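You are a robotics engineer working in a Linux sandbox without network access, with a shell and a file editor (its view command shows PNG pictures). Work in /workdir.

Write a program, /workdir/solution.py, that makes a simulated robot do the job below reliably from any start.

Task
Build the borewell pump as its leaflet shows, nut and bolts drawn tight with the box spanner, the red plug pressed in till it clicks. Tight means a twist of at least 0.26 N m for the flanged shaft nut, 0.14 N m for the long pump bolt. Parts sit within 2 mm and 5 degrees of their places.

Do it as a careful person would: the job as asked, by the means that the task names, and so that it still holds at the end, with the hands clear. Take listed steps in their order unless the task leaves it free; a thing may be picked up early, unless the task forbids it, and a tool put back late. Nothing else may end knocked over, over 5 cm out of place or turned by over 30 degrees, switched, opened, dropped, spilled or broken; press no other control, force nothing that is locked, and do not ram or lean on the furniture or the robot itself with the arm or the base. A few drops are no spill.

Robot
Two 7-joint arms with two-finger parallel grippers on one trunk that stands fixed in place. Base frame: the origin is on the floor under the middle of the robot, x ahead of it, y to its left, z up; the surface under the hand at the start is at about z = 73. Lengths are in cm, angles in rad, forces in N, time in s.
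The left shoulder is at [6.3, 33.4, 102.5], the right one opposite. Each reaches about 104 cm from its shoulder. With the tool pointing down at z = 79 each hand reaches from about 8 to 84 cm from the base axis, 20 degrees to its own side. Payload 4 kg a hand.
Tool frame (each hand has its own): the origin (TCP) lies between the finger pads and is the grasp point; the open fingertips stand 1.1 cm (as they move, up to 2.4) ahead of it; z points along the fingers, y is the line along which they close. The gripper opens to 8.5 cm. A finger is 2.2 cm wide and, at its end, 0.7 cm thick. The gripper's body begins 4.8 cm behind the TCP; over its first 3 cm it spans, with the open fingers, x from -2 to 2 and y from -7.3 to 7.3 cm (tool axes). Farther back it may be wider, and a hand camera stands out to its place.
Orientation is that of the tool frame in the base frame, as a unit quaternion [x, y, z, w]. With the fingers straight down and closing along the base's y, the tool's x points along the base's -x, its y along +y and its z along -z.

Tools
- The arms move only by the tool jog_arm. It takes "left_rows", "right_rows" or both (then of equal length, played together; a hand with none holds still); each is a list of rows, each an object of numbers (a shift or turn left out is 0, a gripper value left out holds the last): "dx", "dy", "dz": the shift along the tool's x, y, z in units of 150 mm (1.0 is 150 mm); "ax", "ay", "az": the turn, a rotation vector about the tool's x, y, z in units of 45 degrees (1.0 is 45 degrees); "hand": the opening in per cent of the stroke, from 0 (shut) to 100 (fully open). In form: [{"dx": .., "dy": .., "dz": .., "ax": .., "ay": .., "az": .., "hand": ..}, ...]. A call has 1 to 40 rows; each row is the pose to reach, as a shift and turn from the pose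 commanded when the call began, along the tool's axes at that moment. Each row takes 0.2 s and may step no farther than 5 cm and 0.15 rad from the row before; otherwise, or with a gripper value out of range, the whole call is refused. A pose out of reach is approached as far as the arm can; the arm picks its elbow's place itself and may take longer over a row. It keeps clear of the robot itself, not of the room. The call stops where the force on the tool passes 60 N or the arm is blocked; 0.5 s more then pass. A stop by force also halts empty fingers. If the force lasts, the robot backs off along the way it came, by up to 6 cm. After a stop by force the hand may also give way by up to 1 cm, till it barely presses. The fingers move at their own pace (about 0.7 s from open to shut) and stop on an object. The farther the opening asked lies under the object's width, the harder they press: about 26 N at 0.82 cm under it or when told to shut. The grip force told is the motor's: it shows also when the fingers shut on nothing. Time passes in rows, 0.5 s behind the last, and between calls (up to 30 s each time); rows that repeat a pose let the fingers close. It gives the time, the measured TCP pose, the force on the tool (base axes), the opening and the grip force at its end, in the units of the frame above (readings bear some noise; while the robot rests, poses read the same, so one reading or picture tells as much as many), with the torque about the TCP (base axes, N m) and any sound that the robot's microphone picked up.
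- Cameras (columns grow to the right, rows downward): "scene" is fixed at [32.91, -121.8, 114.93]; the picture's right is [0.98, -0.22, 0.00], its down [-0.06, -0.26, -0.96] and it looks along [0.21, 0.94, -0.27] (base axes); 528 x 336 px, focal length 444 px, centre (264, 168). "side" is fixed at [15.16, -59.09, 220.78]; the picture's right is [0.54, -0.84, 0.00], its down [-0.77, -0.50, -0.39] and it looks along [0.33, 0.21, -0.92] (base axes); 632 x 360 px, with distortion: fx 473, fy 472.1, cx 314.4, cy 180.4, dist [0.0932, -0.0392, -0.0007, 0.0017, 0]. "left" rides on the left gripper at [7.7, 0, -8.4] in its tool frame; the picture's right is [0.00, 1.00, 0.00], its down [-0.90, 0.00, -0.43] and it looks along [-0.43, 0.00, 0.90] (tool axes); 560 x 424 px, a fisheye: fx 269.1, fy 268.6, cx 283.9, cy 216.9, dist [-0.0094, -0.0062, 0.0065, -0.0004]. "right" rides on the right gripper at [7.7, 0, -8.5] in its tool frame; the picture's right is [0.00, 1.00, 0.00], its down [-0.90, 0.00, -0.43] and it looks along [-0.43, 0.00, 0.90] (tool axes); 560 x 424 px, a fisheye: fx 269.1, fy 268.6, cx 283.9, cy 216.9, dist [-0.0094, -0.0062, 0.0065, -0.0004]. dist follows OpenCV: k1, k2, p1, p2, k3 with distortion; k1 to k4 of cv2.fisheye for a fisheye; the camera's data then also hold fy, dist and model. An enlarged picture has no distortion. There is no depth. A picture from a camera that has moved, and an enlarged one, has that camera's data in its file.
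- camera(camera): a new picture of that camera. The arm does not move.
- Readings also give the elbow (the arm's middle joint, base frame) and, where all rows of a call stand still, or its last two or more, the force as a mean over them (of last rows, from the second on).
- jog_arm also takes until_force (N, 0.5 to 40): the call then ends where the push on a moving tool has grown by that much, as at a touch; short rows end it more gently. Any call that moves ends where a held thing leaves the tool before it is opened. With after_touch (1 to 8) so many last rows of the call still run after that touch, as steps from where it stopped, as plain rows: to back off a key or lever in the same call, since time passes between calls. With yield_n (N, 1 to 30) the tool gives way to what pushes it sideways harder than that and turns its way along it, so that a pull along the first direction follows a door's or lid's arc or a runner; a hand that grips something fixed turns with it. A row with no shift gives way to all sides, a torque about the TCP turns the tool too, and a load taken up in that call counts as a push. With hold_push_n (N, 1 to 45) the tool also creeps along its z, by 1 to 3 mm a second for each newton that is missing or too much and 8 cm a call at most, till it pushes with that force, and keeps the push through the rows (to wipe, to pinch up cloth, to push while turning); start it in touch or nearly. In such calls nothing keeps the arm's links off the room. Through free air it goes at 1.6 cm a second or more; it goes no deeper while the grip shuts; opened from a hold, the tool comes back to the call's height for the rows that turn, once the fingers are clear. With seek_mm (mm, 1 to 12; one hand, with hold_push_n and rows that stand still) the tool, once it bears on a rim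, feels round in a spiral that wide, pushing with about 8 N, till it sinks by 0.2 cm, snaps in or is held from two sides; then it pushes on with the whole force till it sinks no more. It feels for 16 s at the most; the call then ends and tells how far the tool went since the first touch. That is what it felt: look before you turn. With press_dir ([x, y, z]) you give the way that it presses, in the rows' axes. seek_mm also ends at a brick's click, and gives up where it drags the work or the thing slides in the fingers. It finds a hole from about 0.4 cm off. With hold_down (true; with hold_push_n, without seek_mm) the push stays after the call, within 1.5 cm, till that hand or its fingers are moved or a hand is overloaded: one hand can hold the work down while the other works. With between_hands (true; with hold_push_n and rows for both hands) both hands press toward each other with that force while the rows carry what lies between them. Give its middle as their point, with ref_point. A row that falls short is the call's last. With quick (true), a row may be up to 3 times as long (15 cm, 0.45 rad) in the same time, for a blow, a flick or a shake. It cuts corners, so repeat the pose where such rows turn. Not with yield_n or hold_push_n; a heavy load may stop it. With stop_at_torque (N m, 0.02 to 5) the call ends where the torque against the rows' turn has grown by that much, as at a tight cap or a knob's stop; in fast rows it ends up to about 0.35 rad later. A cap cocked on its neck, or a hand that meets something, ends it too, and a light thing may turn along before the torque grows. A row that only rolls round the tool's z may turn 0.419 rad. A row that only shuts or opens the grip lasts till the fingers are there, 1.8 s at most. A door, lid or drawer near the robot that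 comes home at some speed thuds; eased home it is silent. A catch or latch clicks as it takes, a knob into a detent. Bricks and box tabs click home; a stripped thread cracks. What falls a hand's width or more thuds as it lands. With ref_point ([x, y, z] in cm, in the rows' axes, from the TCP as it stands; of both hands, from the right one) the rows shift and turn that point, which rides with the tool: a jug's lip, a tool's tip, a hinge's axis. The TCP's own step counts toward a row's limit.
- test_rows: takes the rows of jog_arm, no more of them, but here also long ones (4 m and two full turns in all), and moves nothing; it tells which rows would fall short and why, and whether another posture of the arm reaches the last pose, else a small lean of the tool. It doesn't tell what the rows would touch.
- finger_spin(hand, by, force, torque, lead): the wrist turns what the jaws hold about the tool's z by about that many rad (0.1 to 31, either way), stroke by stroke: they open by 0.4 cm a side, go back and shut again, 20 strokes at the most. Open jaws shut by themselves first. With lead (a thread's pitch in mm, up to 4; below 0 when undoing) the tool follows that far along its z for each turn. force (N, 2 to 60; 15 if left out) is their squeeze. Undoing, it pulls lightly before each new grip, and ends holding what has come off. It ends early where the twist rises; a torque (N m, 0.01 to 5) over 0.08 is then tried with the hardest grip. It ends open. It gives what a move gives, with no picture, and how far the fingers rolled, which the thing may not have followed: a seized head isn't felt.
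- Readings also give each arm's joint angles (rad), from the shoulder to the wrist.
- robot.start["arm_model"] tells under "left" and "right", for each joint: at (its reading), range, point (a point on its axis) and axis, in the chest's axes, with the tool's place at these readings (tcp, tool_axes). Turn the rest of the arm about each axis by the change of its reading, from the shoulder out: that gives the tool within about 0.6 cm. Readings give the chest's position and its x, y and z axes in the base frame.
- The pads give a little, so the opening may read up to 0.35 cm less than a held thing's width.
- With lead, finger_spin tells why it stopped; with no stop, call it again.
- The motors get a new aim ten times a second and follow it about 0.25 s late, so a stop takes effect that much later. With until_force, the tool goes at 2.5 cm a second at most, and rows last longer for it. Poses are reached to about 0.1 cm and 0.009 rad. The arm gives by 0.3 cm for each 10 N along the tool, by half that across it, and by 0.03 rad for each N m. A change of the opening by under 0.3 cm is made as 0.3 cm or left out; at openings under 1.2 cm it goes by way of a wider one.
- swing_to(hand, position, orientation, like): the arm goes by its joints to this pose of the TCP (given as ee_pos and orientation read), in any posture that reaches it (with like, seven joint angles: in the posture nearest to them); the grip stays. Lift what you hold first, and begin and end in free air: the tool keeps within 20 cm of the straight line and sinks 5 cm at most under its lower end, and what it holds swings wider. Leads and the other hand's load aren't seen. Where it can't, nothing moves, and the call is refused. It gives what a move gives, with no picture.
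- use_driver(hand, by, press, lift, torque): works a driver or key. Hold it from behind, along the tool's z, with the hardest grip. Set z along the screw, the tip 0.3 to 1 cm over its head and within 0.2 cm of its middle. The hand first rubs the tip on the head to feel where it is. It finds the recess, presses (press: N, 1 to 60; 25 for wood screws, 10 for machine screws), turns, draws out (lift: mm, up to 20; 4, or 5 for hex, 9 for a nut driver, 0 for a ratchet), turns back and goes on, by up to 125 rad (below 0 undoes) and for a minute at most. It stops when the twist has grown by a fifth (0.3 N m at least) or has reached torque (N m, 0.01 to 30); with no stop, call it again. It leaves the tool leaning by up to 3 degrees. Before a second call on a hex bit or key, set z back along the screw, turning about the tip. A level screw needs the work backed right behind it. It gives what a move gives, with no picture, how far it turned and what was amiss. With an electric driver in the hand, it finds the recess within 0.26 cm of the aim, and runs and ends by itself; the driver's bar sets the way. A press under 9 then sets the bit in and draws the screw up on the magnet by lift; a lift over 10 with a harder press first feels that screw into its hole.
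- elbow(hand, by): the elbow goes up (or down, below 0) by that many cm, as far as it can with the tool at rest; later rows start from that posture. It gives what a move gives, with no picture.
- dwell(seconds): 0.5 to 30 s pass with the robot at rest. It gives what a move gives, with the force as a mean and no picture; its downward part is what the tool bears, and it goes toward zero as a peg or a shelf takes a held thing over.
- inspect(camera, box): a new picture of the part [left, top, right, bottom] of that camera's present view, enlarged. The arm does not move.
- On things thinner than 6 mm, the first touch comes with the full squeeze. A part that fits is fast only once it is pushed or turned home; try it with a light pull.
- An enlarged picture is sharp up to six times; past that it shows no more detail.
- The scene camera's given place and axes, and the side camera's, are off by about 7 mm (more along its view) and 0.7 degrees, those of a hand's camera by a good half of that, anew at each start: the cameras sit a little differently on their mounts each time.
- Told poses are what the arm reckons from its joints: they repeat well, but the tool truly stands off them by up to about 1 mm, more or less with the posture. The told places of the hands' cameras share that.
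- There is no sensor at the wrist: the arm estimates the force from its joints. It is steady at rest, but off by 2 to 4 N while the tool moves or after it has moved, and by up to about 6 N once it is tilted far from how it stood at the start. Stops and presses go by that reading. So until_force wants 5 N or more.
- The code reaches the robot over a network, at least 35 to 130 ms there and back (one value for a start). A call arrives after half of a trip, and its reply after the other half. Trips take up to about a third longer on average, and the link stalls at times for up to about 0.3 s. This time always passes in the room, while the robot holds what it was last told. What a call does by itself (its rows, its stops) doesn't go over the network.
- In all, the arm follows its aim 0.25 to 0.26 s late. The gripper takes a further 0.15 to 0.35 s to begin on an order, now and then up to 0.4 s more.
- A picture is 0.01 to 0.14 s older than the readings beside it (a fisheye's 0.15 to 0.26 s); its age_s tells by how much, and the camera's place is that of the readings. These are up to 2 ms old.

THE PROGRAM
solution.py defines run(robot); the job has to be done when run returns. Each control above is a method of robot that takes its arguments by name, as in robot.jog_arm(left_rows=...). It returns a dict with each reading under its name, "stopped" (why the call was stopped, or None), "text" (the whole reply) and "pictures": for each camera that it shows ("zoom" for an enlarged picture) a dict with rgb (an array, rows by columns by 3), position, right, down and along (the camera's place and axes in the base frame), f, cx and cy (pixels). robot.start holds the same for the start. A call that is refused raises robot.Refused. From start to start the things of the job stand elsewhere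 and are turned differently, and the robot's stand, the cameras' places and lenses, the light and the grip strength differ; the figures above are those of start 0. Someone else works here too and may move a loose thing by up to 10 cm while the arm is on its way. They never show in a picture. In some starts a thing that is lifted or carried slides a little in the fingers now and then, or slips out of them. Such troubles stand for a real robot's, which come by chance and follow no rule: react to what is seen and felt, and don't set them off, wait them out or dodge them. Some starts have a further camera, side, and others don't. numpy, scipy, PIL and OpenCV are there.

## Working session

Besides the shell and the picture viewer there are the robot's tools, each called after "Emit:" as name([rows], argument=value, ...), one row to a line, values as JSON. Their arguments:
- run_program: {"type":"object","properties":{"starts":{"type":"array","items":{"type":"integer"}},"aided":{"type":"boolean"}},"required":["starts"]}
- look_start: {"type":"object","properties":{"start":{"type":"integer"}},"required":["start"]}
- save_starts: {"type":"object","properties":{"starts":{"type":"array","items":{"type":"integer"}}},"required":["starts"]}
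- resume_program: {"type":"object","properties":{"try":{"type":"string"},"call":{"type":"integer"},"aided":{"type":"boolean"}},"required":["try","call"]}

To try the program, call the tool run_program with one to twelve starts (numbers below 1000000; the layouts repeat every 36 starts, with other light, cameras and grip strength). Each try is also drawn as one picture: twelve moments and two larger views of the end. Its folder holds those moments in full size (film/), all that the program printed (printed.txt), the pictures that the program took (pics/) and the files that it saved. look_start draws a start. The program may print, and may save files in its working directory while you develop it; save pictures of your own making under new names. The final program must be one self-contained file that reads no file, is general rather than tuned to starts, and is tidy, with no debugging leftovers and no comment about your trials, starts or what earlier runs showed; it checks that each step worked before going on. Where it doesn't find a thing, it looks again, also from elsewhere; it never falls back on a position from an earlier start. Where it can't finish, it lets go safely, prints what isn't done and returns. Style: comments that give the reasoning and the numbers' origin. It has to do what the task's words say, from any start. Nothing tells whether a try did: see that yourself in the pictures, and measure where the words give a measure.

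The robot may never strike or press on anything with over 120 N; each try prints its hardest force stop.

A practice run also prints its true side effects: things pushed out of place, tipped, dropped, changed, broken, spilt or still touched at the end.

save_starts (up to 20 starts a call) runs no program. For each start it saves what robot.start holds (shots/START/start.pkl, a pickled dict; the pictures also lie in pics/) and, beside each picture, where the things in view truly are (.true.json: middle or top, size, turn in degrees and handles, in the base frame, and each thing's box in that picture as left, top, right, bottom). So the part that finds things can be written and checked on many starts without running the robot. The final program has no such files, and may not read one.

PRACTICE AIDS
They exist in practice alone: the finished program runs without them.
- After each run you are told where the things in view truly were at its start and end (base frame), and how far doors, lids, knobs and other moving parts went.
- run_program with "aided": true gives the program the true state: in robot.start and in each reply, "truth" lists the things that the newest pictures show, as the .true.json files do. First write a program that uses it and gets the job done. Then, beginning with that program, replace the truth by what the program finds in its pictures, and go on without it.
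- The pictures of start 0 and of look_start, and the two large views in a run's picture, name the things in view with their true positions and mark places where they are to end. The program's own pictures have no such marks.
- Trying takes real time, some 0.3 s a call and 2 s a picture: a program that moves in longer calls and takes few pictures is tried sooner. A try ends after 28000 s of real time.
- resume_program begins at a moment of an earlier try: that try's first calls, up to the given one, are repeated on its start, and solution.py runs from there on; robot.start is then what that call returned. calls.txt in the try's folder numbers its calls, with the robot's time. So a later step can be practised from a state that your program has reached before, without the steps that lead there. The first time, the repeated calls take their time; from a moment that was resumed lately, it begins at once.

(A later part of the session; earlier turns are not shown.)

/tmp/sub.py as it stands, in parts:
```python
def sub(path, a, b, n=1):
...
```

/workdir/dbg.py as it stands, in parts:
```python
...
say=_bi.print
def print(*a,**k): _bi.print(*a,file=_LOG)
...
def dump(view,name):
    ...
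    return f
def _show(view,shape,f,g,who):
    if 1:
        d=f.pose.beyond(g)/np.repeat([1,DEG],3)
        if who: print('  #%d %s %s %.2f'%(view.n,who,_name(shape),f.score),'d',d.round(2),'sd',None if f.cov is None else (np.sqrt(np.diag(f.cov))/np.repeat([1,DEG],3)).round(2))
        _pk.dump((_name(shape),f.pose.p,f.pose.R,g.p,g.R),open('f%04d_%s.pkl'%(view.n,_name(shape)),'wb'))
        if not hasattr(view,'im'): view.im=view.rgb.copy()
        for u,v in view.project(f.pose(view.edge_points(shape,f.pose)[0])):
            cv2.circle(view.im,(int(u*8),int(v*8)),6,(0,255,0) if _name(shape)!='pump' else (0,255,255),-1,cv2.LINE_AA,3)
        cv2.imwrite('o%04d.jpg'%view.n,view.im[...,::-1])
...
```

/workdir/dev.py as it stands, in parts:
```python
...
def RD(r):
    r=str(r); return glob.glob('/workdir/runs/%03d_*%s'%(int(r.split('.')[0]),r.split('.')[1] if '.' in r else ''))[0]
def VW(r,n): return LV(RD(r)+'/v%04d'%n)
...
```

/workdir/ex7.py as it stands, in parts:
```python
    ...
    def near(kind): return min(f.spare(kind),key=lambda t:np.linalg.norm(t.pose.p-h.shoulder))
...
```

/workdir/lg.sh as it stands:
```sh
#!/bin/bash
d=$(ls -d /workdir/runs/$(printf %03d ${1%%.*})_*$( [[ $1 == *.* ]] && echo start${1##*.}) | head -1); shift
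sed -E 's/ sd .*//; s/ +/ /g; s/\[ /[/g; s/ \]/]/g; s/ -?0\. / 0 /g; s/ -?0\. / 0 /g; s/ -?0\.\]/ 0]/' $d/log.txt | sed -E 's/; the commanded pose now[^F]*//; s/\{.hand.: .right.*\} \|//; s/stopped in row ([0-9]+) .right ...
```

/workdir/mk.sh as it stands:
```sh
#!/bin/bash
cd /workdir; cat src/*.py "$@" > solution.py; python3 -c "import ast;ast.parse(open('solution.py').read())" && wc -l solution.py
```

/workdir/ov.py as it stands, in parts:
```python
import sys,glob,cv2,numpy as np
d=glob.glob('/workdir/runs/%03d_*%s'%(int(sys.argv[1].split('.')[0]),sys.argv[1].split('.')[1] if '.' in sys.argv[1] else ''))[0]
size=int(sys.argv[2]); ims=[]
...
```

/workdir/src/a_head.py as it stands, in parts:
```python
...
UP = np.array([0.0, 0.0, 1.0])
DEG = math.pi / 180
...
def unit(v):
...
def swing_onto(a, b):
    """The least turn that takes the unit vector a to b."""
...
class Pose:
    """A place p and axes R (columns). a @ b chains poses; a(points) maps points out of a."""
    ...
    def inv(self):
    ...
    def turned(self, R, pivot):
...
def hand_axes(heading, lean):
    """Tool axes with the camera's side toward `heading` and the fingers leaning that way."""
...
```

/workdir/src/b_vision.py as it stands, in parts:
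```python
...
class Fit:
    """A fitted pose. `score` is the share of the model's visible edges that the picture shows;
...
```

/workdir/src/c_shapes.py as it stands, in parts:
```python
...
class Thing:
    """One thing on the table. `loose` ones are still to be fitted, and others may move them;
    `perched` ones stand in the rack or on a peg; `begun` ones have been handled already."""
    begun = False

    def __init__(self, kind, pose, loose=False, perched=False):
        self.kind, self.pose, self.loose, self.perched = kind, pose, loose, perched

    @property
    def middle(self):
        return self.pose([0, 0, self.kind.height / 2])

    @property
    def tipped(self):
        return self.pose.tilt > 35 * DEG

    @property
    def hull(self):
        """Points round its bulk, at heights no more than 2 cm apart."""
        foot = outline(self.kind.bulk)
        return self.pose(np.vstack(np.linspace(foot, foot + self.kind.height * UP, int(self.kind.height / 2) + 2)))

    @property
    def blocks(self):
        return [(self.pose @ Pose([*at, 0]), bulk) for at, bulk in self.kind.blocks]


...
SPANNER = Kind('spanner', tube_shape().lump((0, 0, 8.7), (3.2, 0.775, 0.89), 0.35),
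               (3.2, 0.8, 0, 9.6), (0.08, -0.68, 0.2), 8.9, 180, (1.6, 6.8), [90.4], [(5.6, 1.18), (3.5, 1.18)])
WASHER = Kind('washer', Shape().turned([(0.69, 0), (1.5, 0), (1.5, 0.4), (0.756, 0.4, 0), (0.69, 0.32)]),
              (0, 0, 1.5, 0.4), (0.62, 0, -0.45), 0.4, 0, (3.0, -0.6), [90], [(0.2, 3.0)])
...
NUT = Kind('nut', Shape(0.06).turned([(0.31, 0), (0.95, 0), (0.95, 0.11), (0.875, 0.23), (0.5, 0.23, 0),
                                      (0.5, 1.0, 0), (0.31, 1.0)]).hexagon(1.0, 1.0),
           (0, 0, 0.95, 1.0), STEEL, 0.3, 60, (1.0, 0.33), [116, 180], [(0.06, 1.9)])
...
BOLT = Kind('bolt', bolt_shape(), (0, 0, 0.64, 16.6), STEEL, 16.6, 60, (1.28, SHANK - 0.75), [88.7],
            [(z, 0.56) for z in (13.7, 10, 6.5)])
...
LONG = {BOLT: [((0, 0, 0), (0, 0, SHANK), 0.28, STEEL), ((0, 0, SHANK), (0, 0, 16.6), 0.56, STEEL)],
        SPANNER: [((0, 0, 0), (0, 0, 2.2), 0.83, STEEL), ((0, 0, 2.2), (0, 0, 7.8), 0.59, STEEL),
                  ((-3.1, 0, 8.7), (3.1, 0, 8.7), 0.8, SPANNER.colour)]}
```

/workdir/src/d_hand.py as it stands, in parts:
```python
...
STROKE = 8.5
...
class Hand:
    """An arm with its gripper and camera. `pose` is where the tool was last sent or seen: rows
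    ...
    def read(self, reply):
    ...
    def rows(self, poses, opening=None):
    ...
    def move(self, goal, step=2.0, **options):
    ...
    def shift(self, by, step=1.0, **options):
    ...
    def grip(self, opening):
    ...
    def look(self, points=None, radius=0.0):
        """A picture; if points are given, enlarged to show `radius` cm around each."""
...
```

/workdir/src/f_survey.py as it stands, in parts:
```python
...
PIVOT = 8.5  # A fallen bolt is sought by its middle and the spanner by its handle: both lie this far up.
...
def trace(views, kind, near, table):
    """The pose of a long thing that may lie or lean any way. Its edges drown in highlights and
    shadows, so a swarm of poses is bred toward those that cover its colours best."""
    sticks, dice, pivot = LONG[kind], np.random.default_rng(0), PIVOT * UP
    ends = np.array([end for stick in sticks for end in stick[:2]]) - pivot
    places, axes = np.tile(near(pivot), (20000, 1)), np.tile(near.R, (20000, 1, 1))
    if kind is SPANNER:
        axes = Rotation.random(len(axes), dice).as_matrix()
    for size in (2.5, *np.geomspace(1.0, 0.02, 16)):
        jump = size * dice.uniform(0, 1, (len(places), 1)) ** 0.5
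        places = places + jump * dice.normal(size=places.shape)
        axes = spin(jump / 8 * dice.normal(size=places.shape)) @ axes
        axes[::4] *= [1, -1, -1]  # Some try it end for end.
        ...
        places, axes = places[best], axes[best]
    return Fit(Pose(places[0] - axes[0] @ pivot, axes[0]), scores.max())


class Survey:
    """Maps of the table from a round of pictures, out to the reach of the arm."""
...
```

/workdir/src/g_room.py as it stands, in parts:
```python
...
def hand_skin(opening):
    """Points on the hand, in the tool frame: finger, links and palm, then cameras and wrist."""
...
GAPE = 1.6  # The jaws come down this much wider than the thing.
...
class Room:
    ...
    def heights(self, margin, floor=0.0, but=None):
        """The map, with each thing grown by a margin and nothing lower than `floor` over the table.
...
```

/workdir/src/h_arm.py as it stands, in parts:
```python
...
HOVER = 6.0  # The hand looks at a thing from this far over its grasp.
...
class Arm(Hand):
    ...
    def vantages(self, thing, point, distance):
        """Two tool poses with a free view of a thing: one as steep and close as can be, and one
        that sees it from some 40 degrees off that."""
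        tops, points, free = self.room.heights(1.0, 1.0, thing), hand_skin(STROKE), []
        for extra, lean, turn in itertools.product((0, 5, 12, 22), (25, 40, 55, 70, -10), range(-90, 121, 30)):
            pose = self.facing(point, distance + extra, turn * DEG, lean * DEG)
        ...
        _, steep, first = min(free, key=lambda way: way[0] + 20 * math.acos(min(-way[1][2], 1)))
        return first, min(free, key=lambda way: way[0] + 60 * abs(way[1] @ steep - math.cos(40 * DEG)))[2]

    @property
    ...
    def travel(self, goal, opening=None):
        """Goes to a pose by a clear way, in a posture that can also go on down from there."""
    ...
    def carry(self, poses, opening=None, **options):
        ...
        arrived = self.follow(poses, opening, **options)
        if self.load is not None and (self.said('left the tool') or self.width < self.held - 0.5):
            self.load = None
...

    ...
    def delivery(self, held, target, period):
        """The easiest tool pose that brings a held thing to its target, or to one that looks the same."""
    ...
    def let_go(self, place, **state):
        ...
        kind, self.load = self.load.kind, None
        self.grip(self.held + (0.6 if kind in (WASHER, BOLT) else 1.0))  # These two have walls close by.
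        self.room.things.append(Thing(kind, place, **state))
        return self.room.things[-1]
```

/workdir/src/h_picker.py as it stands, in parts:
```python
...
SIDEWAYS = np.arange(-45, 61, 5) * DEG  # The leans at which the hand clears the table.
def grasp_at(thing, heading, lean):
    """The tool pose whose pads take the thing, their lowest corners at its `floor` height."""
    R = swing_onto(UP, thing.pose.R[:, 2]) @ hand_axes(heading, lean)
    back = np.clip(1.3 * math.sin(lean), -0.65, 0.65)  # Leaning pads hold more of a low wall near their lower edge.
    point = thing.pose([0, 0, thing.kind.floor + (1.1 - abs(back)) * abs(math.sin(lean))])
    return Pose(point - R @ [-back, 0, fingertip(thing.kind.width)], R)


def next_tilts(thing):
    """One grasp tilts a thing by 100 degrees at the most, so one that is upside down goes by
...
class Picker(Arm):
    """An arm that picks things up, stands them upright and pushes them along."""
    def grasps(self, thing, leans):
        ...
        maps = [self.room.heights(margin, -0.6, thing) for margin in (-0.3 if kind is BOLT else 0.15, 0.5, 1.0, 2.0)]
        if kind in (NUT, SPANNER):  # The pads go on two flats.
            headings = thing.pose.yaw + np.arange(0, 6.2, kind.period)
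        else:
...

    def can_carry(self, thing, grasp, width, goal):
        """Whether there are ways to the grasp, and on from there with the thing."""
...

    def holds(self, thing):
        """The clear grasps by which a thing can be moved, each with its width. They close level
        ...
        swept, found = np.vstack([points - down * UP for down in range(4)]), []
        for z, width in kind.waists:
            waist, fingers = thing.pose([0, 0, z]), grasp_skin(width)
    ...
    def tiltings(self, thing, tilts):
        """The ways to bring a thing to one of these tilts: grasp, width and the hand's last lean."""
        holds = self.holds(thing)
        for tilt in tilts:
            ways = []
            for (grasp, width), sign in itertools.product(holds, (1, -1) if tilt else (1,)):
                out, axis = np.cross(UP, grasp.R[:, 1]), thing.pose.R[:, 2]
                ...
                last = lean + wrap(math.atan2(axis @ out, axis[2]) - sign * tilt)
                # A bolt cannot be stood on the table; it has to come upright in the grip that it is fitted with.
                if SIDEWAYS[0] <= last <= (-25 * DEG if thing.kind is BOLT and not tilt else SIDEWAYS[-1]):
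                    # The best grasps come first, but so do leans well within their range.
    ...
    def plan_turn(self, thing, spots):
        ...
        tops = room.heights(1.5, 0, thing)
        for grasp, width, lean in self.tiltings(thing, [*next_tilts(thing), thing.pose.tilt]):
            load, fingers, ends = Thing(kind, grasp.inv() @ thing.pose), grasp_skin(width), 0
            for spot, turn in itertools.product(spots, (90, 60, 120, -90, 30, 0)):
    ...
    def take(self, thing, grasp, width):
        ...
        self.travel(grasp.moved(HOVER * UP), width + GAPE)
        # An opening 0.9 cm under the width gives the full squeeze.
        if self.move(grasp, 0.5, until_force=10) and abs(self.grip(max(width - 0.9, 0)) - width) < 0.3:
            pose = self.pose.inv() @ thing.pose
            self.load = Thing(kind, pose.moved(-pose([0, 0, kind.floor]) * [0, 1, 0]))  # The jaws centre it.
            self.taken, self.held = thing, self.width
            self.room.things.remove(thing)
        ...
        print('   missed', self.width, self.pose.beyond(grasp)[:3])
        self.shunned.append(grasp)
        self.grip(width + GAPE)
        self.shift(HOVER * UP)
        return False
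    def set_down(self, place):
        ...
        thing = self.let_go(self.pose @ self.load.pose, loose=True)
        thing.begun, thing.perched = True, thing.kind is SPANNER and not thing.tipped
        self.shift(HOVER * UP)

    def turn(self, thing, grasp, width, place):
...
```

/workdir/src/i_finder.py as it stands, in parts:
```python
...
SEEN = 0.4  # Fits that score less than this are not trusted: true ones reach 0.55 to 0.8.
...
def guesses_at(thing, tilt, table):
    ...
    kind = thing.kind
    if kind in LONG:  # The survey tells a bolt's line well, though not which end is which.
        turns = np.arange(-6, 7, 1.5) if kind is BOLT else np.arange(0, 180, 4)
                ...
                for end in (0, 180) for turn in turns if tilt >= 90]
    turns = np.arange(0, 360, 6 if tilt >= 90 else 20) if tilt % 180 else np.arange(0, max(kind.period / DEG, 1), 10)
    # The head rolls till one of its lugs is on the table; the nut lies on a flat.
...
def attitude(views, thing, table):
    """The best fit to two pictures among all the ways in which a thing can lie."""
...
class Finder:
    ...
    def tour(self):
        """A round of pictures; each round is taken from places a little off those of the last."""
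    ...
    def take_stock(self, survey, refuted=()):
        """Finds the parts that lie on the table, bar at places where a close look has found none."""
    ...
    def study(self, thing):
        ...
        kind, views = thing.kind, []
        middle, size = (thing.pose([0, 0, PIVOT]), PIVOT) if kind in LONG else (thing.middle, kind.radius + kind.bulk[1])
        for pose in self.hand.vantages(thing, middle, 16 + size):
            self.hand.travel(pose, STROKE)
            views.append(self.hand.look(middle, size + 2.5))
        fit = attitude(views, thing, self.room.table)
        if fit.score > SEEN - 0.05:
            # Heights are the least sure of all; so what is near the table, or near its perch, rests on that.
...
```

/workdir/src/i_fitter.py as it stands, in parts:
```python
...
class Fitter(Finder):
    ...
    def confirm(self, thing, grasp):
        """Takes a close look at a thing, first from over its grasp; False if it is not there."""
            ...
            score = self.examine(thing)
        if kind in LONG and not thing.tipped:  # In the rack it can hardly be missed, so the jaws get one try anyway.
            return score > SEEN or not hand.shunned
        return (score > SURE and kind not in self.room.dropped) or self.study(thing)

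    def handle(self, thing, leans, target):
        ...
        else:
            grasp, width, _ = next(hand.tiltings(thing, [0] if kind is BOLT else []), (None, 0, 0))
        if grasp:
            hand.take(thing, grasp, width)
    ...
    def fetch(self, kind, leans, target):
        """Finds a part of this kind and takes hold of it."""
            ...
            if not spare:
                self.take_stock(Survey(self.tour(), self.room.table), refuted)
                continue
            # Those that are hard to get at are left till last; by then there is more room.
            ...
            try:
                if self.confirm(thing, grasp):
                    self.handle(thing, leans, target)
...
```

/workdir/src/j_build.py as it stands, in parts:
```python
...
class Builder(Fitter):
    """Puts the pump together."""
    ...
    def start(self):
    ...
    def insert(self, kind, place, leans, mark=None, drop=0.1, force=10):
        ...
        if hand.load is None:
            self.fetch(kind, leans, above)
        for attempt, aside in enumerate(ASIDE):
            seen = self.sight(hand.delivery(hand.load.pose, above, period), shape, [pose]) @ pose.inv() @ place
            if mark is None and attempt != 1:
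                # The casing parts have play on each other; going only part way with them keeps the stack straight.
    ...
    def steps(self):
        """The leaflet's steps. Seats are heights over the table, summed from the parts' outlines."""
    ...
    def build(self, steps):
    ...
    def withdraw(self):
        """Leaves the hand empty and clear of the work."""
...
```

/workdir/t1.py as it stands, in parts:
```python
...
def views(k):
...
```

```bash
cd /workdir && python3 - <<'E'
from sub import sub
sub('f_survey.py',"""        axes = Rotation.random(len(axes), dice).as_matrix()
""","""        axes[1000:] = Rotation.random(19000, dice).as_matrix()
""")
sub('c_shapes.py',"""`begun` ones have been handled already.\"\"\"
    begun = False
""","""`begun` ones have been handled already.\"\"\"
    begun, misses = False, 0
""")
# vantages
sub('h_arm.py',"""        tops, points, free = self.room.heights(1.0, 1.0, thing), hand_skin(STROKE), []
""","""        tops, points, free = self.room.heights(1.0, 1.0, None if thing.kind in LONG else thing), hand_skin(STROKE), []
""")
sub('h_arm.py',"""        that sees it from some 40 degrees off that.\"\"\"""","""        that sees it from some 40 degrees off that, for a long thing to its side.\"\"\"""")
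sub('h_arm.py',"""        return first, min(free, key=lambda way: way[0] + 60 * abs(way[1] @ steep - math.cos(40 * DEG)))[2]
""","""        length = thing.pose.R[:, 2] * (thing.kind in LONG)
        return first, min(free, key=lambda way: way[0] + 60 * abs(way[1] @ steep - math.cos(40 * DEG))
                          + 20 * abs((way[1] - steep) @ length))[2]
""")
sub('h_arm.py',"self.width < self.held - 0.5)","self.width < self.held - min(0.5, self.held / 2))")
sub('h_arm.py',"""        self.grip(self.held + (0.6 if kind in (WASHER, BOLT) else 1.0))  # These two have walls close by.
""","""        self.grip(kind.width + 0.55 if kind in (WASHER, BOLT) else self.held + 1.0)  # These two have walls close by.
""")
# picker
sub('h_picker.py',"""    R = swing_onto(UP, thing.pose.R[:, 2]) @ hand_axes(heading, lean)
    back = np.clip(1.3 * math.sin(lean), -0.65, 0.65)  # Leaning pads hold more of a low wall near their lower edge.
    point = thing.pose([0, 0, thing.kind.floor + (1.1 - abs(back)) * abs(math.sin(lean))])
""","""    R, floor = swing_onto(UP, thing.pose.R[:, 2]) @ hand_axes(heading, lean), thing.kind.floor
    back = np.clip(1.3 * math.sin(lean), -0.65, 0.65)  # Leaning pads hold more of a low wall near their lower edge.
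    if thing.kind is WASHER and not thing.perched:  # Off its peg, only the pads' very ends get at it.
        floor, back = 0.12, 0.85 * np.sign(lean)
    point = thing.pose([0, 0, floor + (1.1 - abs(back)) * abs(math.sin(lean))])
""")
sub('h_picker.py',"""        if kind in (NUT, SPANNER):  # The pads""","""        if kind is WASHER and not thing.perched:
            leans = (0, 10, -10, 20, -20, 30)
        if kind in (NUT, SPANNER):  # The pads""")
sub('h_picker.py',"""    def holds(self, thing):""","""    def holds(self, thing, waists):""")
sub('h_picker.py',"for z, width in kind.waists:","for z, width in waists:")
sub('h_picker.py',"""        holds = self.holds(thing)
        for tilt in tilts:
            ways = []
""","""        # A bolt cannot be stood on the table; it has to come upright in a grip that it can be fitted with.
        for_good = thing.kind is BOLT and 0 in tilts
        holds = self.holds(thing, thing.kind.waists[:1 if for_good else None])
        for tilt in tilts:
            ways = []
""")
sub('h_picker.py',"""                # A bolt cannot be stood on the table; it has to come upright in the grip that it is fitted with.
                if SIDEWAYS[0] <= last <= (-25 * DEG if thing.kind is BOLT and not tilt else SIDEWAYS[-1]):""","""                if SIDEWAYS[0] <= last <= (-20 * DEG if for_good else SIDEWAYS[-1]):""")
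sub('h_picker.py',"""        for grasp, width, lean in self.tiltings(thing, [*next_tilts(thing), thing.pose.tilt]):
""","""        as_it_is = kind.rests[0] * DEG if kind in LONG else thing.pose.tilt
        for grasp, width, lean in self.tiltings(thing, [as_it_is] if kind is BOLT else [*next_tilts(thing), as_it_is]):
""")
sub('h_picker.py',"""        # An opening 0.9 cm under the width gives the full squeeze.
        if self.move(grasp, 0.5, until_force=10) and abs(self.grip(max(width - 0.9, 0)) - width) < 0.3:
""","""        self.move(grasp, 0.5, until_force=10)
        # An opening 0.9 cm under the width gives the full squeeze.
        if math.dist(self.pose.p, grasp.p) < 0.25 and abs(self.grip(max(width - 0.9, 0)) - width) < 0.3:
""")
sub('h_picker.py',"""        self.shunned.append(grasp)
        self.grip(width + GAPE)""","""        self.shunned.append(grasp)
        thing.misses += 1
        self.grip(width + GAPE)""")
sub('h_picker.py',"""thing.kind is SPANNER and not thing.tipped
        self.shift(HOVER * UP)
""","""thing.kind is SPANNER and not thing.tipped
        self.move(self.pose @ Pose(-HOVER * UP), 1.0)  # Straight back, nothing of it is in the fingers' way.
""")
# finder
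s=open('src/i_finder.py').read()
a=s.index("    if kind in LONG:  # The survey tells a bolt's line"); b=s.index("    turns = np.arange(0, 360, 6")
s=s[:a]+s[b:]
s=s.replace("""        middle, size = (thing.pose([0, 0, PIVOT]), PIVOT) if kind in LONG else (thing.middle, kind.radius + kind.bulk[1])
        for pose in self.hand.vantages(thing, middle, 16 + size):
            self.hand.travel(pose, STROKE)
            views.append(self.hand.look(middle, size + 2.5))
        fit = attitude(views, thing, self.room.table)
""","""        size = max(kind.height / 2 + (kind is SPANNER), kind.radius + kind.bulk[1])
        for pose in self.hand.vantages(thing, thing.middle, 16 + size):
            self.hand.travel(pose, STROKE)
            views.append(self.hand.look(thing.middle, size + 2.5))
        fit = trace(views, kind, thing.pose, self.room.table) if kind in LONG else attitude(views, thing, self.room.table)
""")
s=s.replace("""        return score > SEEN or not hand.shunned""","""XX""")
open('src/i_finder.py','w').write(s)
sub('f_survey.py',"""    return Fit(Pose(places[0] - axes[0] @ pivot, axes[0]), scores.max())
""","""    pose, axis, rest = Pose(places[0] - axes[0] @ pivot, axes[0]), axes[0, :, 2], kind.rests[0] * DEG
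    if abs(pose.tilt - rest) < 2 * DEG:  # So nearly flat, it does lie flat.
        pose = pose.turned(swing_onto(axis, unit(axis * [1, 1, 0]) * math.sin(rest) + UP * math.cos(rest)), places[0])
    return Fit(pose, scores.max())
""")
# fitter
sub('i_fitter.py',"""        if kind in LONG and not thing.tipped:  # In the rack it can hardly be missed, so the jaws get one try anyway.
            return score > SEEN or not hand.shunned
""","""        if kind in LONG and thing.perched and (score > SEEN or not thing.misses and not thing.begun):
            return True  # In the rack it can hardly be missed, so the jaws get one try anyway.
""")
sub('i_fitter.py',"""            grasp, width, _ = next(hand.tiltings(thing, [0] if kind is BOLT else []), (None, 0, 0))
""","""            ways = ((grasp, width) for grasp, width, _ in (hand.tiltings(thing, [0]) if kind is BOLT else [])
                    if hand.can_carry(thing, grasp, width, hand.delivery(grasp.inv() @ thing.pose, target, 0)))
            grasp, width = next(ways, (None, 0))
""")
sub('i_fitter.py',"""                self.take_stock(Survey(self.tour(), self.room.table), refuted)
                continue""","""                self.take_stock(Survey(self.tour(), self.room.table))
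                continue""")
sub('i_fitter.py',"if self.confirm(thing, grasp):","if thing.misses < 3 and self.confirm(thing, grasp):")
sub('j_build.py',"""            self.fetch(kind, leans, above)
        for attempt""","""            self.fetch(kind, leans, above)
        if not hand.taken.perched:  # Then the washer is held from above and a bolt by its shank: the hand cannot go so low.
            drop += {WASHER: 2.5, BOLT: 2.9}.get(kind, 0)
        for attempt""")
E
grep -n "XX" src/*.py; python3 - <<'E'
s=open('/workdir/dbg.py').read()
s=s.replace("def _show(view","""_trace=trace
def trace(views,kind,near,table):
    f=_trace(views,kind,near,table)
    if len(views)==2:
        _pk.dump((kind.name,near.p,near.R,False,table,[v.n for v in views]),open('s%04d.pkl'%views[0].n,'wb'))
        for v in views: _show(v,kind.shape,f,near,None)
        print('  #%d,%d trace %s %.2f tilt %.0f'%(views[0].n,views[1].n,kind.name,f.score,f.pose.tilt/DEG),'mid',f.pose([0,0,kind.height/2]).round(2),'low %.2f'%(f.pose(kind.points)[:,2].min()-table),'axis',f.pose.R[:,2].round(2))
    return f
def _show(view""")
open('/workdir/dbg.py','w').write(s)
E
ls runs/055_start8/ck*; grep == runs/055_start8/log.txt | tr '\n' ';'
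```

```text
runs/055_start8/ck117.txt
runs/055_start8/ck136.txt
runs/055_start8/ck156.txt
runs/055_start8/ck183.txt
runs/055_start8/ck203.txt
runs/055_start8/ck222.txt
runs/055_start8/ck242.txt
runs/055_start8/ck261.txt
runs/055_start8/ck280.txt
runs/055_start8/ck305.txt
runs/055_start8/ck367.txt
runs/055_start8/ck378.txt
runs/055_start8/ck4.txt
runs/055_start8/ck406.txt
runs/055_start8/ck452.txt
runs/055_start8/ck471.txt
runs/055_start8/ck500.txt
runs/055_start8/ck536.txt
runs/055_start8/ck579.txt
runs/055_start8/ck639.txt
runs/055_start8/ck650.txt
runs/055_start8/ck669.txt
runs/055_start8/ck673.txt
runs/055_start8/ck73.txt
runs/055_start8/ck97.txt
== raise the arms at call 4 t 17;== look round at call 73 t 126;== thrust washer at call 97 t 206;== impeller 1 at call 117 t 243;== bowl 1 at call 136 t 277;== impeller 2 at call 156 t 311;== bowl 2 at call 183 t 371;== impeller 3 at call 203 t 408;== bowl 3 at call 222 t 443;== impeller 4 at call 242 t 483;== bowl 4 at call 261 t 520;== sleeve at call 280 t 558;== shaft nut at call 305 t 790;== tighten the nut at call 367 t 883;== spanner back after the nut at call 378 t 902;== valve body at call 406 t 963;== poppet at call 452 t 1084;== discharge head at call 471 t 1125;== first bolt at call 500 t 1353;== second bolt at call 536 t 1592;== tighten the first bolt at call 579 t 1666;== tighten the second bolt at call 639 t 1733;== spanner back after the bolts at call 650 t 1753;== plug at call 669 t 1786;== press the plug at call 673 t 1802;
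```

```bash
cd /workdir && cat > ex12.py <<'E'

_DROP={'todo':[WASHER,NUT,SPANNER,BOLT,BOLT],'armed':None,'rng':None}
_take=Picker.take
def _take2(s,thing,grasp,width):
    ok=_take(s,thing,grasp,width)
    if ok and thing.kind in _DROP['todo'] and thing.perched and not thing.begun and not getattr(thing,'forced',0):
        _DROP['todo'].remove(thing.kind); thing.forced=1; _DROP['armed']=int(_DROP['rng'].integers(3,8))
    return ok
Picker.take=_take2
_follow=Hand.follow
def _follow2(s,poses,opening=None,**o):
    k=_DROP['armed']
    if k is None or s.load is None: return _follow(s,poses,opening,**o)
    _DROP['armed']=None; rows=s.rows(poses[:k+3]); z=s.pose.p
    for r in rows[s.side+'_rows'][k-2:]: r['hand']=100*(s.held+(0.5 if s.load.kind is WASHER else 1.2))/8.5
    s.read(s.robot.jog_arm(**rows)); s.pose=s.measured; print('DROP',s.load.kind.name,k,s.pose.p-z,'top %.1f'%(max(p.p[2] for p in poses)-z[2]))
    _follow(s,[s.pose],max(s.held-0.9,0)); return False
Hand.follow=_follow2
def forced(f,steps):
    bad=[]
    while steps:
        try: f.build(steps)
        except (Trouble,f.robot.Refused) as e:
            print('FAILED',steps[0][0],e); bad.append(steps.pop(0)[0]+': '+str(e))
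            if len(bad)>2: break
            f.withdraw()
    f.withdraw(); say('failed:',bad)
@guarded
def run(robot):
    _DROP['rng']=np.random.default_rng(int(abs(robot.start['right_ee_pos'][0])*100)+1)
    f=Builder(robot); forced(f,f.steps())
E
./mk.sh dbg.py ex12.py
```

```text
2198 solution.py
```

Emit:
run_program(starts=[3,13,14,17])

```text
start 3: the program ran to its end; ended at 2603 s after 1281 calls; force stops 0; side effects: none; picture: runs/057_start3/film.png
truly, at the start (base frame, cm): fibre thrust washer middle [63.7, -8.8, 74.7], turned -90.0 degrees; black stage impeller middle [39.5, -33.9, 74.0], turned -161.0 degrees; cream diffuser bowl middle [33.8, -52.5, 74.2], turned 55.0 degrees; black stage impeller middle [45.3, 8.7, 74.0], turned -5.0 degrees; cream diffuser bowl middle [62.9, -46.7, 74.2], turned -102.0 degrees; black stage impeller middle [48.0, -25.2, 74.0], turned -23.0 degrees; cream diffuser bowl middle [42.9, -42.7, 74.2], turned -33.0 degrees; black stage impeller middle [53.3, -5.1, 74.0], turned 174.0 degrees; cream diffuser bowl middle [47.1, -65.3, 74.2], turned -49.0 degrees; bronze shaft sleeve middle [52.2, -15.2, 73.6], turned -99.0 degrees; grey valve body middle [70.0, -35.0, 74.9], turned -175.0 degrees; blue valve poppet middle [70.8, -24.1, 74.3], turned -152.0 degrees; brass discharge head middle [62.3, -72.6, 75.1], turned -27.0 degrees; flanged shaft nut middle [63.7, -13.5, 74.7], turned -90.0 degrees; long pump bolt middle [71.8, -0.5, 81.7], turned -90.0 degrees; long pump bolt middle [72.2, -4.6, 81.7], turned -90.0 degrees
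truly, at the end (base frame, cm): fibre thrust washer middle [67.4, -9.6, 73.2], turned 29.0 degrees; black stage impeller middle [57.5, -30.0, 78.2], turned -150.0 degrees; cream diffuser bowl middle [57.5, -29.9, 78.8], turned 95.0 degrees; black stage impeller middle [57.5, -30.0, 84.5], turned -29.0 degrees; cream diffuser bowl middle [57.5, -30.0, 84.8], turned -67.0 degrees; black stage impeller middle [57.5, -29.9, 80.5], turned -30.0 degrees; cream diffuser bowl middle [57.5, -30.0, 80.8], turned -13.0 degrees; black stage impeller middle [57.5, -30.0, 82.5], turned 152.0 degrees; cream diffuser bowl middle [57.5, -30.0, 82.8], turned -10.0 degrees; bronze shaft sleeve middle [57.6, -30.0, 86.1], turned -108.0 degrees; grey valve body middle [70.0, -35.0, 74.9], turned -175.0 degrees; blue valve poppet middle [42.4, -15.4, 74.3], turned -102.0 degrees; brass discharge head middle [62.3, -72.6, 75.1], turned -27.0 degrees; flanged shaft nut middle [62.3, -10.2, 74.3], turned 116.0 degrees; long pump bolt middle [71.8, -0.5, 81.7], turned -90.0 degrees; long pump bolt middle [72.2, -4.6, 81.7], turned -90.0 degrees
EXC KeyError(<<run_path>.Kind object at 0x7fa95033d7c0>)

start 13: the program ran to its end; ended at 2826 s after 1229 calls; force stops 0; side effects: none; picture: runs/057_start13/film.png
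truly, at the start (base frame, cm): fibre thrust washer middle [63.7, -3.8, 74.7], turned -90.0 degrees; black stage impeller middle [55.7, -12.9, 74.0], turned -96.0 degrees; cream diffuser bowl middle [69.3, -28.1, 74.2], turned 136.0 degrees; black stage impeller middle [43.7, 7.2, 74.0], turned 103.0 degrees; cream diffuser bowl middle [51.9, -39.4, 74.2], turned 64.0 degrees; black stage impeller middle [44.5, -14.5, 74.0], turned -41.0 degrees; cream diffuser bowl middle [42.2, -61.2, 74.2], turned 176.0 degrees; black stage impeller middle [56.2, 0.2, 74.0], turned -157.0 degrees; cream diffuser bowl middle [67.7, -37.1, 74.2], turned 84.0 degrees; bronze shaft sleeve middle [58.2, 12.1, 73.6], turned 4.0 degrees; grey valve body middle [37.1, -40.9, 74.9], turned 133.0 degrees; blue valve poppet middle [42.7, -2.5, 74.3], turned -107.0 degrees; brass discharge head middle [62.4, -45.0, 75.1], turned 1.0 degrees; flanged shaft nut middle [63.7, -8.5, 74.7], turned -90.0 degrees; long pump bolt middle [71.8, 4.5, 81.7], turned -90.0 degrees; long pump bolt middle [72.2, 0.4, 81.7], turned -90.0 degrees
truly, at the end (base frame, cm): fibre thrust washer middle [63.5, -4.7, 74.6], turned -154.0 degrees; black stage impeller middle [57.5, -25.0, 78.2], turned -89.0 degrees; cream diffuser bowl middle [57.5, -25.0, 84.8], turned 120.0 degrees; black stage impeller middle [57.5, -25.0, 82.5], turned 88.0 degrees; cream diffuser bowl middle [57.5, -25.0, 80.8], turned 98.0 degrees; black stage impeller middle [57.5, -25.0, 80.5], turned -31.0 degrees; cream diffuser bowl middle [57.5, -25.0, 78.8], turned -140.0 degrees; black stage impeller middle [57.5, -25.0, 84.5], turned 147.0 degrees; cream diffuser bowl middle [57.5, -25.0, 82.8], turned 93.0 degrees; bronze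 shaft sleeve middle [57.5, -25.0, 86.1], turned -41.0 degrees; grey valve body middle [57.5, -25.0, 87.5], turned 158.0 degrees; blue valve poppet middle [57.4, -25.0, 89.6], turned -136.0 degrees; brass discharge head middle [57.5, -25.0, 91.1], turned -90.0 degrees; flanged shaft nut middle [57.5, -25.0, 87.2], turned 34.0 degrees; long pump bolt middle [57.5, -29.0, 84.2], turned 154.0 degrees; long pump bolt middle [57.5, -21.0, 84.2], turned 168.0 degrees
failed: ['thrust washer: the washer could not be found and taken']

start 14: the program ran to its end; ended at 1761 s after 785 calls; force stops 0; side effects: none; picture: runs/057_start14/film.png
truly, at the start (base frame, cm): fibre thrust washer middle [68.7, -13.8, 74.7], turned -90.0 degrees; black stage impeller middle [52.0, -40.1, 74.0], turned 58.0 degrees; cream diffuser bowl middle [37.6, -35.5, 74.2], turned 149.0 degrees; black stage impeller middle [47.3, -7.0, 74.0], turned 17.0 degrees; cream diffuser bowl middle [59.7, -79.2, 74.2], turned 164.0 degrees; black stage impeller middle [60.4, -6.2, 74.0], turned -19.0 degrees; cream diffuser bowl middle [72.2, -29.9, 74.2], turned -175.0 degrees; black stage impeller middle [70.3, 8.4, 74.0], turned -90.0 degrees; cream diffuser bowl middle [54.9, -57.2, 74.2], turned -103.0 degrees; bronze shaft sleeve middle [51.8, 4.2, 73.6], turned 35.0 degrees; grey valve body middle [63.3, -50.3, 74.9], turned 98.0 degrees; blue valve poppet middle [52.3, -32.5, 74.3], turned -44.0 degrees; brass discharge head middle [67.1, -68.2, 75.1], turned 3.0 degrees; flanged shaft nut middle [68.7, -18.5, 74.7], turned -90.0 degrees; long pump bolt middle [76.8, -5.5, 81.7], turned -90.0 degrees; long pump bolt middle [77.2, -9.6, 81.7], turned -90.0 degrees
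truly, at the end (base frame, cm): fibre thrust washer middle [73.0, -13.7, 73.2], turned -95.0 degrees; black stage impeller middle [62.5, -35.0, 82.5], turned 90.0 degrees; cream diffuser bowl middle [62.5, -34.9, 78.8], turned 149.0 degrees; black stage impeller middle [62.5, -35.0, 84.5], turned -30.0 degrees; cream diffuser bowl middle [62.4, -35.0, 84.8], turned -156.0 degrees; black stage impeller middle [62.5, -35.0, 78.2], turned -30.0 degrees; cream diffuser bowl middle [62.5, -34.9, 82.8], turned -60.0 degrees; black stage impeller middle [62.5, -35.0, 80.5], turned -87.0 degrees; cream diffuser bowl middle [62.5, -35.0, 80.8], turned -78.0 degrees; bronze shaft sleeve middle [62.5, -35.0, 86.1], turned -4.0 degrees; grey valve body middle [63.3, -50.3, 74.9], turned 98.0 degrees; blue valve poppet middle [52.3, -32.5, 74.3], turned -44.0 degrees; brass discharge head middle [67.1, -68.2, 75.1], turned 3.0 degrees; flanged shaft nut middle [62.5, -35.0, 87.2], turned 110.0 degrees; long pump bolt middle [76.8, -5.5, 81.7], turned -90.0 degrees; long pump bolt middle [77.2, -9.5, 81.7], turned -82.0 degrees
failed: ['thrust washer: the washer cannot be reached', 'tighten the nut: the spanner cannot be reached', 'spanner back after the nut: the spanner cannot be reached']

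start 17: the program ran to its end; ended at 1751 s after 937 calls; force stops 0; side effects: none; picture: runs/057_start17/film.png
truly, at the start (base frame, cm): fibre thrust washer middle [63.7, -3.8, 74.7], turned -90.0 degrees; black stage impeller middle [48.9, -7.8, 74.0], turned -158.0 degrees; cream diffuser bowl middle [36.4, -21.8, 74.2], turned 173.0 degrees; black stage impeller middle [38.3, -4.0, 74.0], turned 84.0 degrees; cream diffuser bowl middle [40.5, -52.3, 74.2], turned 7.0 degrees; black stage impeller middle [55.0, 7.2, 74.0], turned -98.0 degrees; cream diffuser bowl middle [67.0, -29.8, 74.2], turned -72.0 degrees; black stage impeller middle [66.5, -20.5, 74.0], turned -39.0 degrees; cream diffuser bowl middle [45.2, -23.1, 74.2], turned 33.0 degrees; bronze shaft sleeve middle [66.2, 11.1, 73.6], turned -147.0 degrees; grey valve body middle [52.8, -46.8, 74.9], turned -127.0 degrees; blue valve poppet middle [47.2, 14.3, 74.3], turned -144.0 degrees; brass discharge head middle [47.4, -35.0, 75.1], turned 14.0 degrees; flanged shaft nut middle [63.7, -8.5, 74.7], turned -90.0 degrees; long pump bolt middle [71.8, 4.5, 81.7], turned -90.0 degrees; long pump bolt middle [72.2, 0.4, 81.7], turned -90.0 degrees
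truly, at the end (base frame, cm): fibre thrust washer middle [57.5, -25.0, 77.4], turned -67.0 degrees; black stage impeller middle [57.5, -25.0, 80.6], turned -148.0 degrees; cream diffuser bowl middle [57.5, -25.0, 78.8], turned 159.0 degrees; black stage impeller middle [57.5, -25.0, 78.6], turned 32.0 degrees; cream diffuser bowl middle [57.5, -25.0, 80.8], turned 43.0 degrees; black stage impeller middle [57.5, -25.0, 84.6], turned -149.0 degrees; cream diffuser bowl middle [57.5, -24.9, 84.8], turned -66.0 degrees; black stage impeller middle [57.5, -25.0, 82.6], turned -89.0 degrees; cream diffuser bowl middle [57.5, -24.9, 82.8], turned 29.0 degrees; bronze shaft sleeve middle [57.5, -24.9, 86.2], turned -98.0 degrees; grey valve body middle [52.8, -46.8, 74.9], turned -127.0 degrees; blue valve poppet middle [47.2, 14.3, 74.3], turned -144.0 degrees; brass discharge head middle [47.4, -35.0, 75.1], turned 14.0 degrees; flanged shaft nut middle [63.3, -7.8, 74.6], turned -103.0 degrees; long pump bolt middle [71.8, 4.5, 81.7], turned -90.0 degrees; long pump bolt middle [72.2, 0.4, 81.7], turned -90.0 degrees
EXC KeyError(<<run_path>.Kind object at 0x7ff9de3957c0>)
```

```bash
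cd /workdir; for s in 3 13 14 17; do echo "--- $s"; W=150 ./lg.sh 57.$s . 2000 | awk '/DROP washer/{f=1} /== thrust|FAILED/{if(f)print; f=0} f' | grep -v -E "stock|TEST|swung|wound|study washer [0-9]+:" | head -14; done
```

```text
--- 3
DROP washer 4 [-1.49 -4.732 6.553] top 15.3
SLIP the washer keeps slipping out of the fingers [61.92 -14.13 83.05]
 plan washer cost 4.1 lean 31 turn 30
 #99 examine WASHER 0.13 d [0.05 -0.21 -0.01 0 0 0]
 #103,107 study washer 0.27 tilt 94 mid [65.33 -9.37 75.85] low 1.34
 plan washer cost 6.0 lean -20 turn 150
 #144 examine WASHER 0.64 d [0.26 -0.05 -0.11 0 0 0]
 #148,158 study washer 0.53 tilt 1 mid [67.45 -11.06 73.12] low -0.11
 plan washer cost 6.2 lean -19 turn 160
 missed 2.12 [0. 0 0]
 plan washer cost 6.5 lean 19 turn -20
 #169 examine WASHER 0.38 d [-0.02 1.31 -0.09 0 0 0]
 #173,177 study washer 0.49 tilt 3 mid [67.41 -9.74 73.21] low -0.06
 study impeller 1:0.71:183 0:0.64:151 179:0.44:66 179:0.41:52 17:0.36:30
--- 13
DROP washer 5 [-1.87 -6.375 7.08] top 15.3
SLIP the washer keeps slipping out of the fingers [61.5 -10.79 83.58]
 plan washer cost 4.1 lean 31 turn 30
 #99 examine WASHER 0.24 d [-0.76 -0.82 0 0 0 0]
 #103,107 study washer 0.36 tilt 86 mid [65.23 -5.31 76.22] low 1.71
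 turn right washer tilt 86 -> 30 lean -5 -> 51 head -0 turn 60 at [32.416 -7.862] drop 0.5
 missed 2.12 [0. 0 0]
 #117,121 study washer 0.40 tilt 90 mid [65.44 -7.63 73.24] low -1.26
 study impeller 1:0.65:150 1:0.64:148 179:0.48:83 179:0.48:81 18:0.34:22
 #125,129 study impeller 0.65 tilt 1 mid [55.7 -12.9 73.94] low -0.08
 turn right impeller tilt 1 -> 0 lean 10 -> 10 head 82 turn 90 at [42.17 -27.86] drop 0.0
 #142,146 study washer 0.38 tilt 90 mid [65.46 -8.12 74.14] low -0.36
 turn right washer tilt 90 -> 90 lean 20 -> 20 head 0 turn 90 at [53.257 -10.075] drop 0.0
 missed 2.08 [0. 0 0]
--- 14
DROP washer 5 [-2.044 -6.236 7.294] top 15.3
SLIP the washer keeps slipping out of the fingers [66.33 -20.61 83.82]
 plan washer cost 3.9 lean 33 turn 40
 #101 examine WASHER 0.18 d [0.06 -0.2 -0.02 0 0 0]
 #105,109 study washer 0.27 tilt 15 mid [72.78 -13.54 73.69] low 0.06
 #146,156 study washer 0.57 tilt 1 mid [73. -13.63 73.12] low -0.16
 study impeller 1:0.71:179 1:0.65:152 179:0.48:82 179:0.47:78 17:0.34:20
 #167,171 study impeller 0.71 tilt 1 mid [60.41 -6.19 73.94] low -0.12
 turn right impeller tilt 1 -> 0 lean 20 -> 20 head 87 turn 90 at [47.71 -18.359] drop 0.0
 #184,194 study washer 0.61 tilt 0 mid [73.01 -13.63 73.09] low -0.16
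 push right washer [73.012 -13.626 73.055] 90 11 [0.707 -0.354 -0.612] [0. 0.866 -0.5] False 11
 plan washer cost 3.7 lean -20 turn 130
 #210 examine WASHER 0.09 d [1.66 0.74 0.1 0 0 0]
 #214,218 study washer 0.45 tilt 86 mid [76.08 -3.6 73.85] low -0.71
--- 17
DROP washer 5 [-2.006 -6.318 6.47] top 15.3
SLIP the washer keeps slipping out of the fingers [61.43 -10.63 82.98]
 plan washer cost 4.1 lean 30 turn 30
 #101 examine WASHER 0.54 d [0.18 0.07 -0.1 0 0 0]
 #105,109 study washer 0.49 tilt 16 mid [63.95 -3.68 74.58] low 0.98
 plan washer cost 4.8 lean 20 turn 20
 #117 held WASHER 0.66 d [0.01 -0.03 -0.12 -4.91 3.41 -0.05]
 #117 sight pump 0.50 d [-0.01 0 0.01 0 0 0]
 short -0.03 [-0.3 2.2 0.9]
 #129 check pump 0.45 d [-0.02 0.04 -0.02 0 0 0]
 #129 check WASHER 0.72 d [-0.02 -0.02 -0.14 0.12 -0.21 0]
== thrust washer at call 129 t 264
```

```bash
cd /workdir && python3 ov.py 57.3 300 144 148 158 169 && cp v/a.png v/b.png && python3 ov.py 57.13 300 99 103 107 117 && cp v/a.png v/c.png && python3 ov.py 57.14 300 101 105 146 156 && python3 -c "
import cv2,numpy as np
cv2.imwrite('/workdir/v/a.png',np.vstack([cv2.imread('/workdir/v/%s.png'%k) for k in 'bca']))"
```

```text
Traceback (most recent call last):
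  File "/workdir/ov.py", line 8, in <module>
    im=cv2.imread(f) if os.path.exists(f) and not raw else pickle.load(open(d+'/v%04d.pkl'%n,'rb'))['rgb'][...,::-1].copy()
                                                                       ~~~~^^^^^^^^^^^^^^^^^^^^^^^
FileNotFoundError: [Errno 2] No such file or directory: '/workdir/runs/057_start13/v0144.pkl'
```

```bash
cd /workdir && sed -i "s/%03d_\*%s'%(int(sys.argv\[1\].split('.')\[0\]),sys.argv\[1\].split('.')\[1\] if/%03d_*%s'%(int(sys.argv[1].split('.')[0]),'start'+sys.argv[1].split('.')[1] if/" ov.py && sed -i "s/r.split('.')\[1\] if '.' in r/'start'+r.split('.')[1] if '.' in r/" dev.py && cat > ovs.sh <<'E'
#!/bin/bash
# ovs.sh size "RUN calls" "RUN calls" ...
cd /workdir; z=$1; shift; i=0; for a in "$@"; do set -- $a; r=$1; shift; python3 ov.py $r $z $@ || exit; cp v/a.png /tmp/row$i.png; i=$((i+1)); done
python3 -c "
import cv2,numpy as np
R=[cv2.imread('/tmp/row%d.png'%k) for k in range($i)]; w=max(r.shape[1] for r in R)
cv2.imwrite('/workdir/v/a.png',np.vstack([cv2.copyMakeBorder(r,0,0,0,w-r.shape[1],0) for r in R]))"
E
chmod +x ovs.sh; ./ovs.sh 300 "57.3 144 148 158 169" "57.13 99 103 107 117" "57.14 101 105 146 156"
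```

```text
(no output)
```

View /workdir/v/a.png

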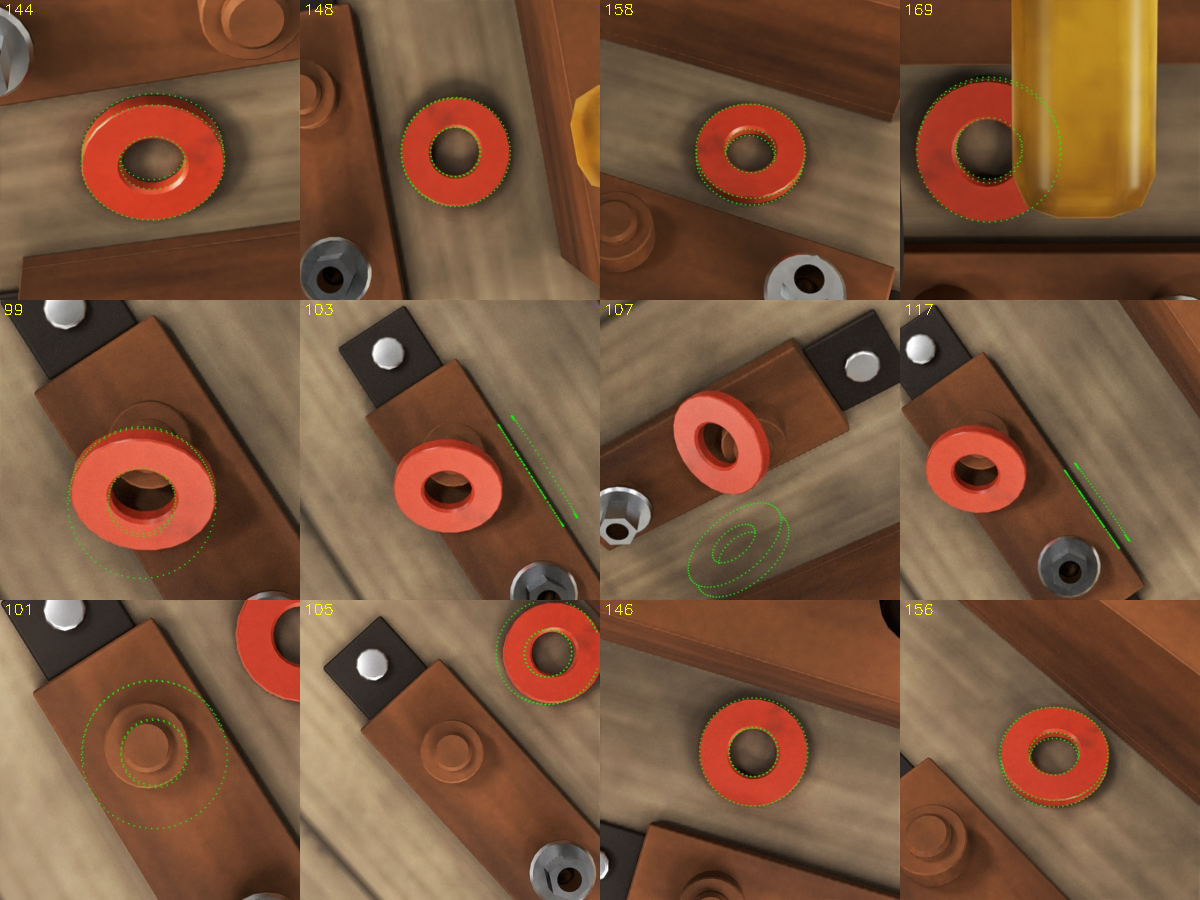

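```bash
cd /workdir && F="stock|TEST|swung|wound|study [a-z]+ [0-9]+:|check|turn [0-9]+ tw"; echo "--- 13"; W=140 ./lg.sh 57.13 . 2000 | awk '/DROP (nut|span|bolt)/{f=1} /short/{if(f)print; f=0} f' | grep -v -E "$F" | head -70
```

```text
--- 13
DROP nut 5 [-2.108 -5.806 7.218] top 15.0
SLIP the nut keeps slipping out of the fingers [61.58 -14.29 84.2]
 plan nut cost 2.0 lean -1 turn 40
 #758 examine NUT 0.20 d [0.9 -0.63 0 -0.02 0.51 20.75]
 #762,766 study nut 0.22 tilt 117 mid [63.67 -11.07 73.81] low 0.14
 plan nut cost 3.8 lean 0 turn 49
 #798 examine NUT 0.24 d [0.08 -0.57 0.08 0 0 -32.7]
 #802,806 study nut 0.43 tilt 113 mid [59.72 -7.55 73.68] low -0.04
 turn right nut tilt 113 -> 30 lean -25 -> 58 head -15 turn -90 at [53.801 4.07] drop 1.2
 plan nut cost 0.1 lean 27 turn 68
 #824 examine NUT 0.28 d [0.05 0.52 -0.02 8.64 -12.2 20.62]
 #828,832 study nut 0.51 tilt 2 mid [53.33 4.58 73.44] low -0.08
 plan nut cost 0.4 lean -2 turn 36
 #840 held NUT 0.72 d [0.02 0.02 -0.05 -0.3 -0.29 0.69]
 #840 sight SLEEVE 0.58 d [0.05 0.04 -0.07 0 0 0]
 short 0.03 [0.6 -1.9 2.9]
DROP spanner 3 [-1.725 -2.921 7.273] top 15.9
SLIP the spanner keeps slipping out of the fingers [69.46 -8.99 90.14]
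 plan spanner cost 5.2 lean -30 turn 157
 #868 examine SPANNER 0.77 d [0.22 0.03 -0.16 -0.2 -0.45 12.48]
 plan spanner cost 4.6 lean -26 turn 170
 #876 held SPANNER 0.74 d [-0.09 0.07 0 0.09 0.07 -0.31]
 #878 sight NUT 0.48 d [0.01 0.07 -0.06 0 0 30.76]
 #882 held SPANNER 0.70 d [0.03 -0.05 -0.09 0.28 0.11 0.1]
 #884 sight NUT 0.49 d [0.03 0.05 -0.06 0 0 -0.34]
 short -0.03 [0.5 -1.2 0.5]
DROP bolt 4 [-1.268 -2.33 9.354] top 21.2
SLIP the bolt keeps slipping out of the fingers [70.62 -1.56 100.48]
 plan bolt cost 3.7 lean -19 turn 130
 #1011 examine BOLT 0.63 d [-0.02 0.01 -0.06 -0.53 -2.57 4.52]
 plan bolt cost 3.7 lean -22 turn 129
 #1019 held BOLT 0.67 d [0.27 -0.14 -0.06 -0.43 -0.83 -0.27]
 #1021 sight EYE 0.69 d [0.04 0.03 0.02 0 0 0]
 short 0.03 [0.6 -2. 2.7]
DROP bolt 5 [-1.796 -5.377 7.239] top 21.2
SLIP the bolt keeps slipping out of the fingers [69.34 -0.93 98.36]
 plan bolt cost 0.1 lean -20 turn 130
 #1061 examine BOLT 0.68 d [-0.05 0.17 -0.03 1.92 2.35 -15.58]
 plan bolt cost 0.1 lean -18 turn 130
 #1069 held BOLT 0.61 d [0.2 -0.14 0.08 -0.79 -0.9 -2.44]
 #1071 sight EYE 0.58 d [0.05 0.05 0.02 0 0 0]
 #1074 t2412 jog_arm {'until_force': 8} | STOP r18 force F [1.0, -0.6, 1.4] T [0.14, 0.06, 0.06] w 1.28
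 short 0.58 [1. -0.6 1.4]
```

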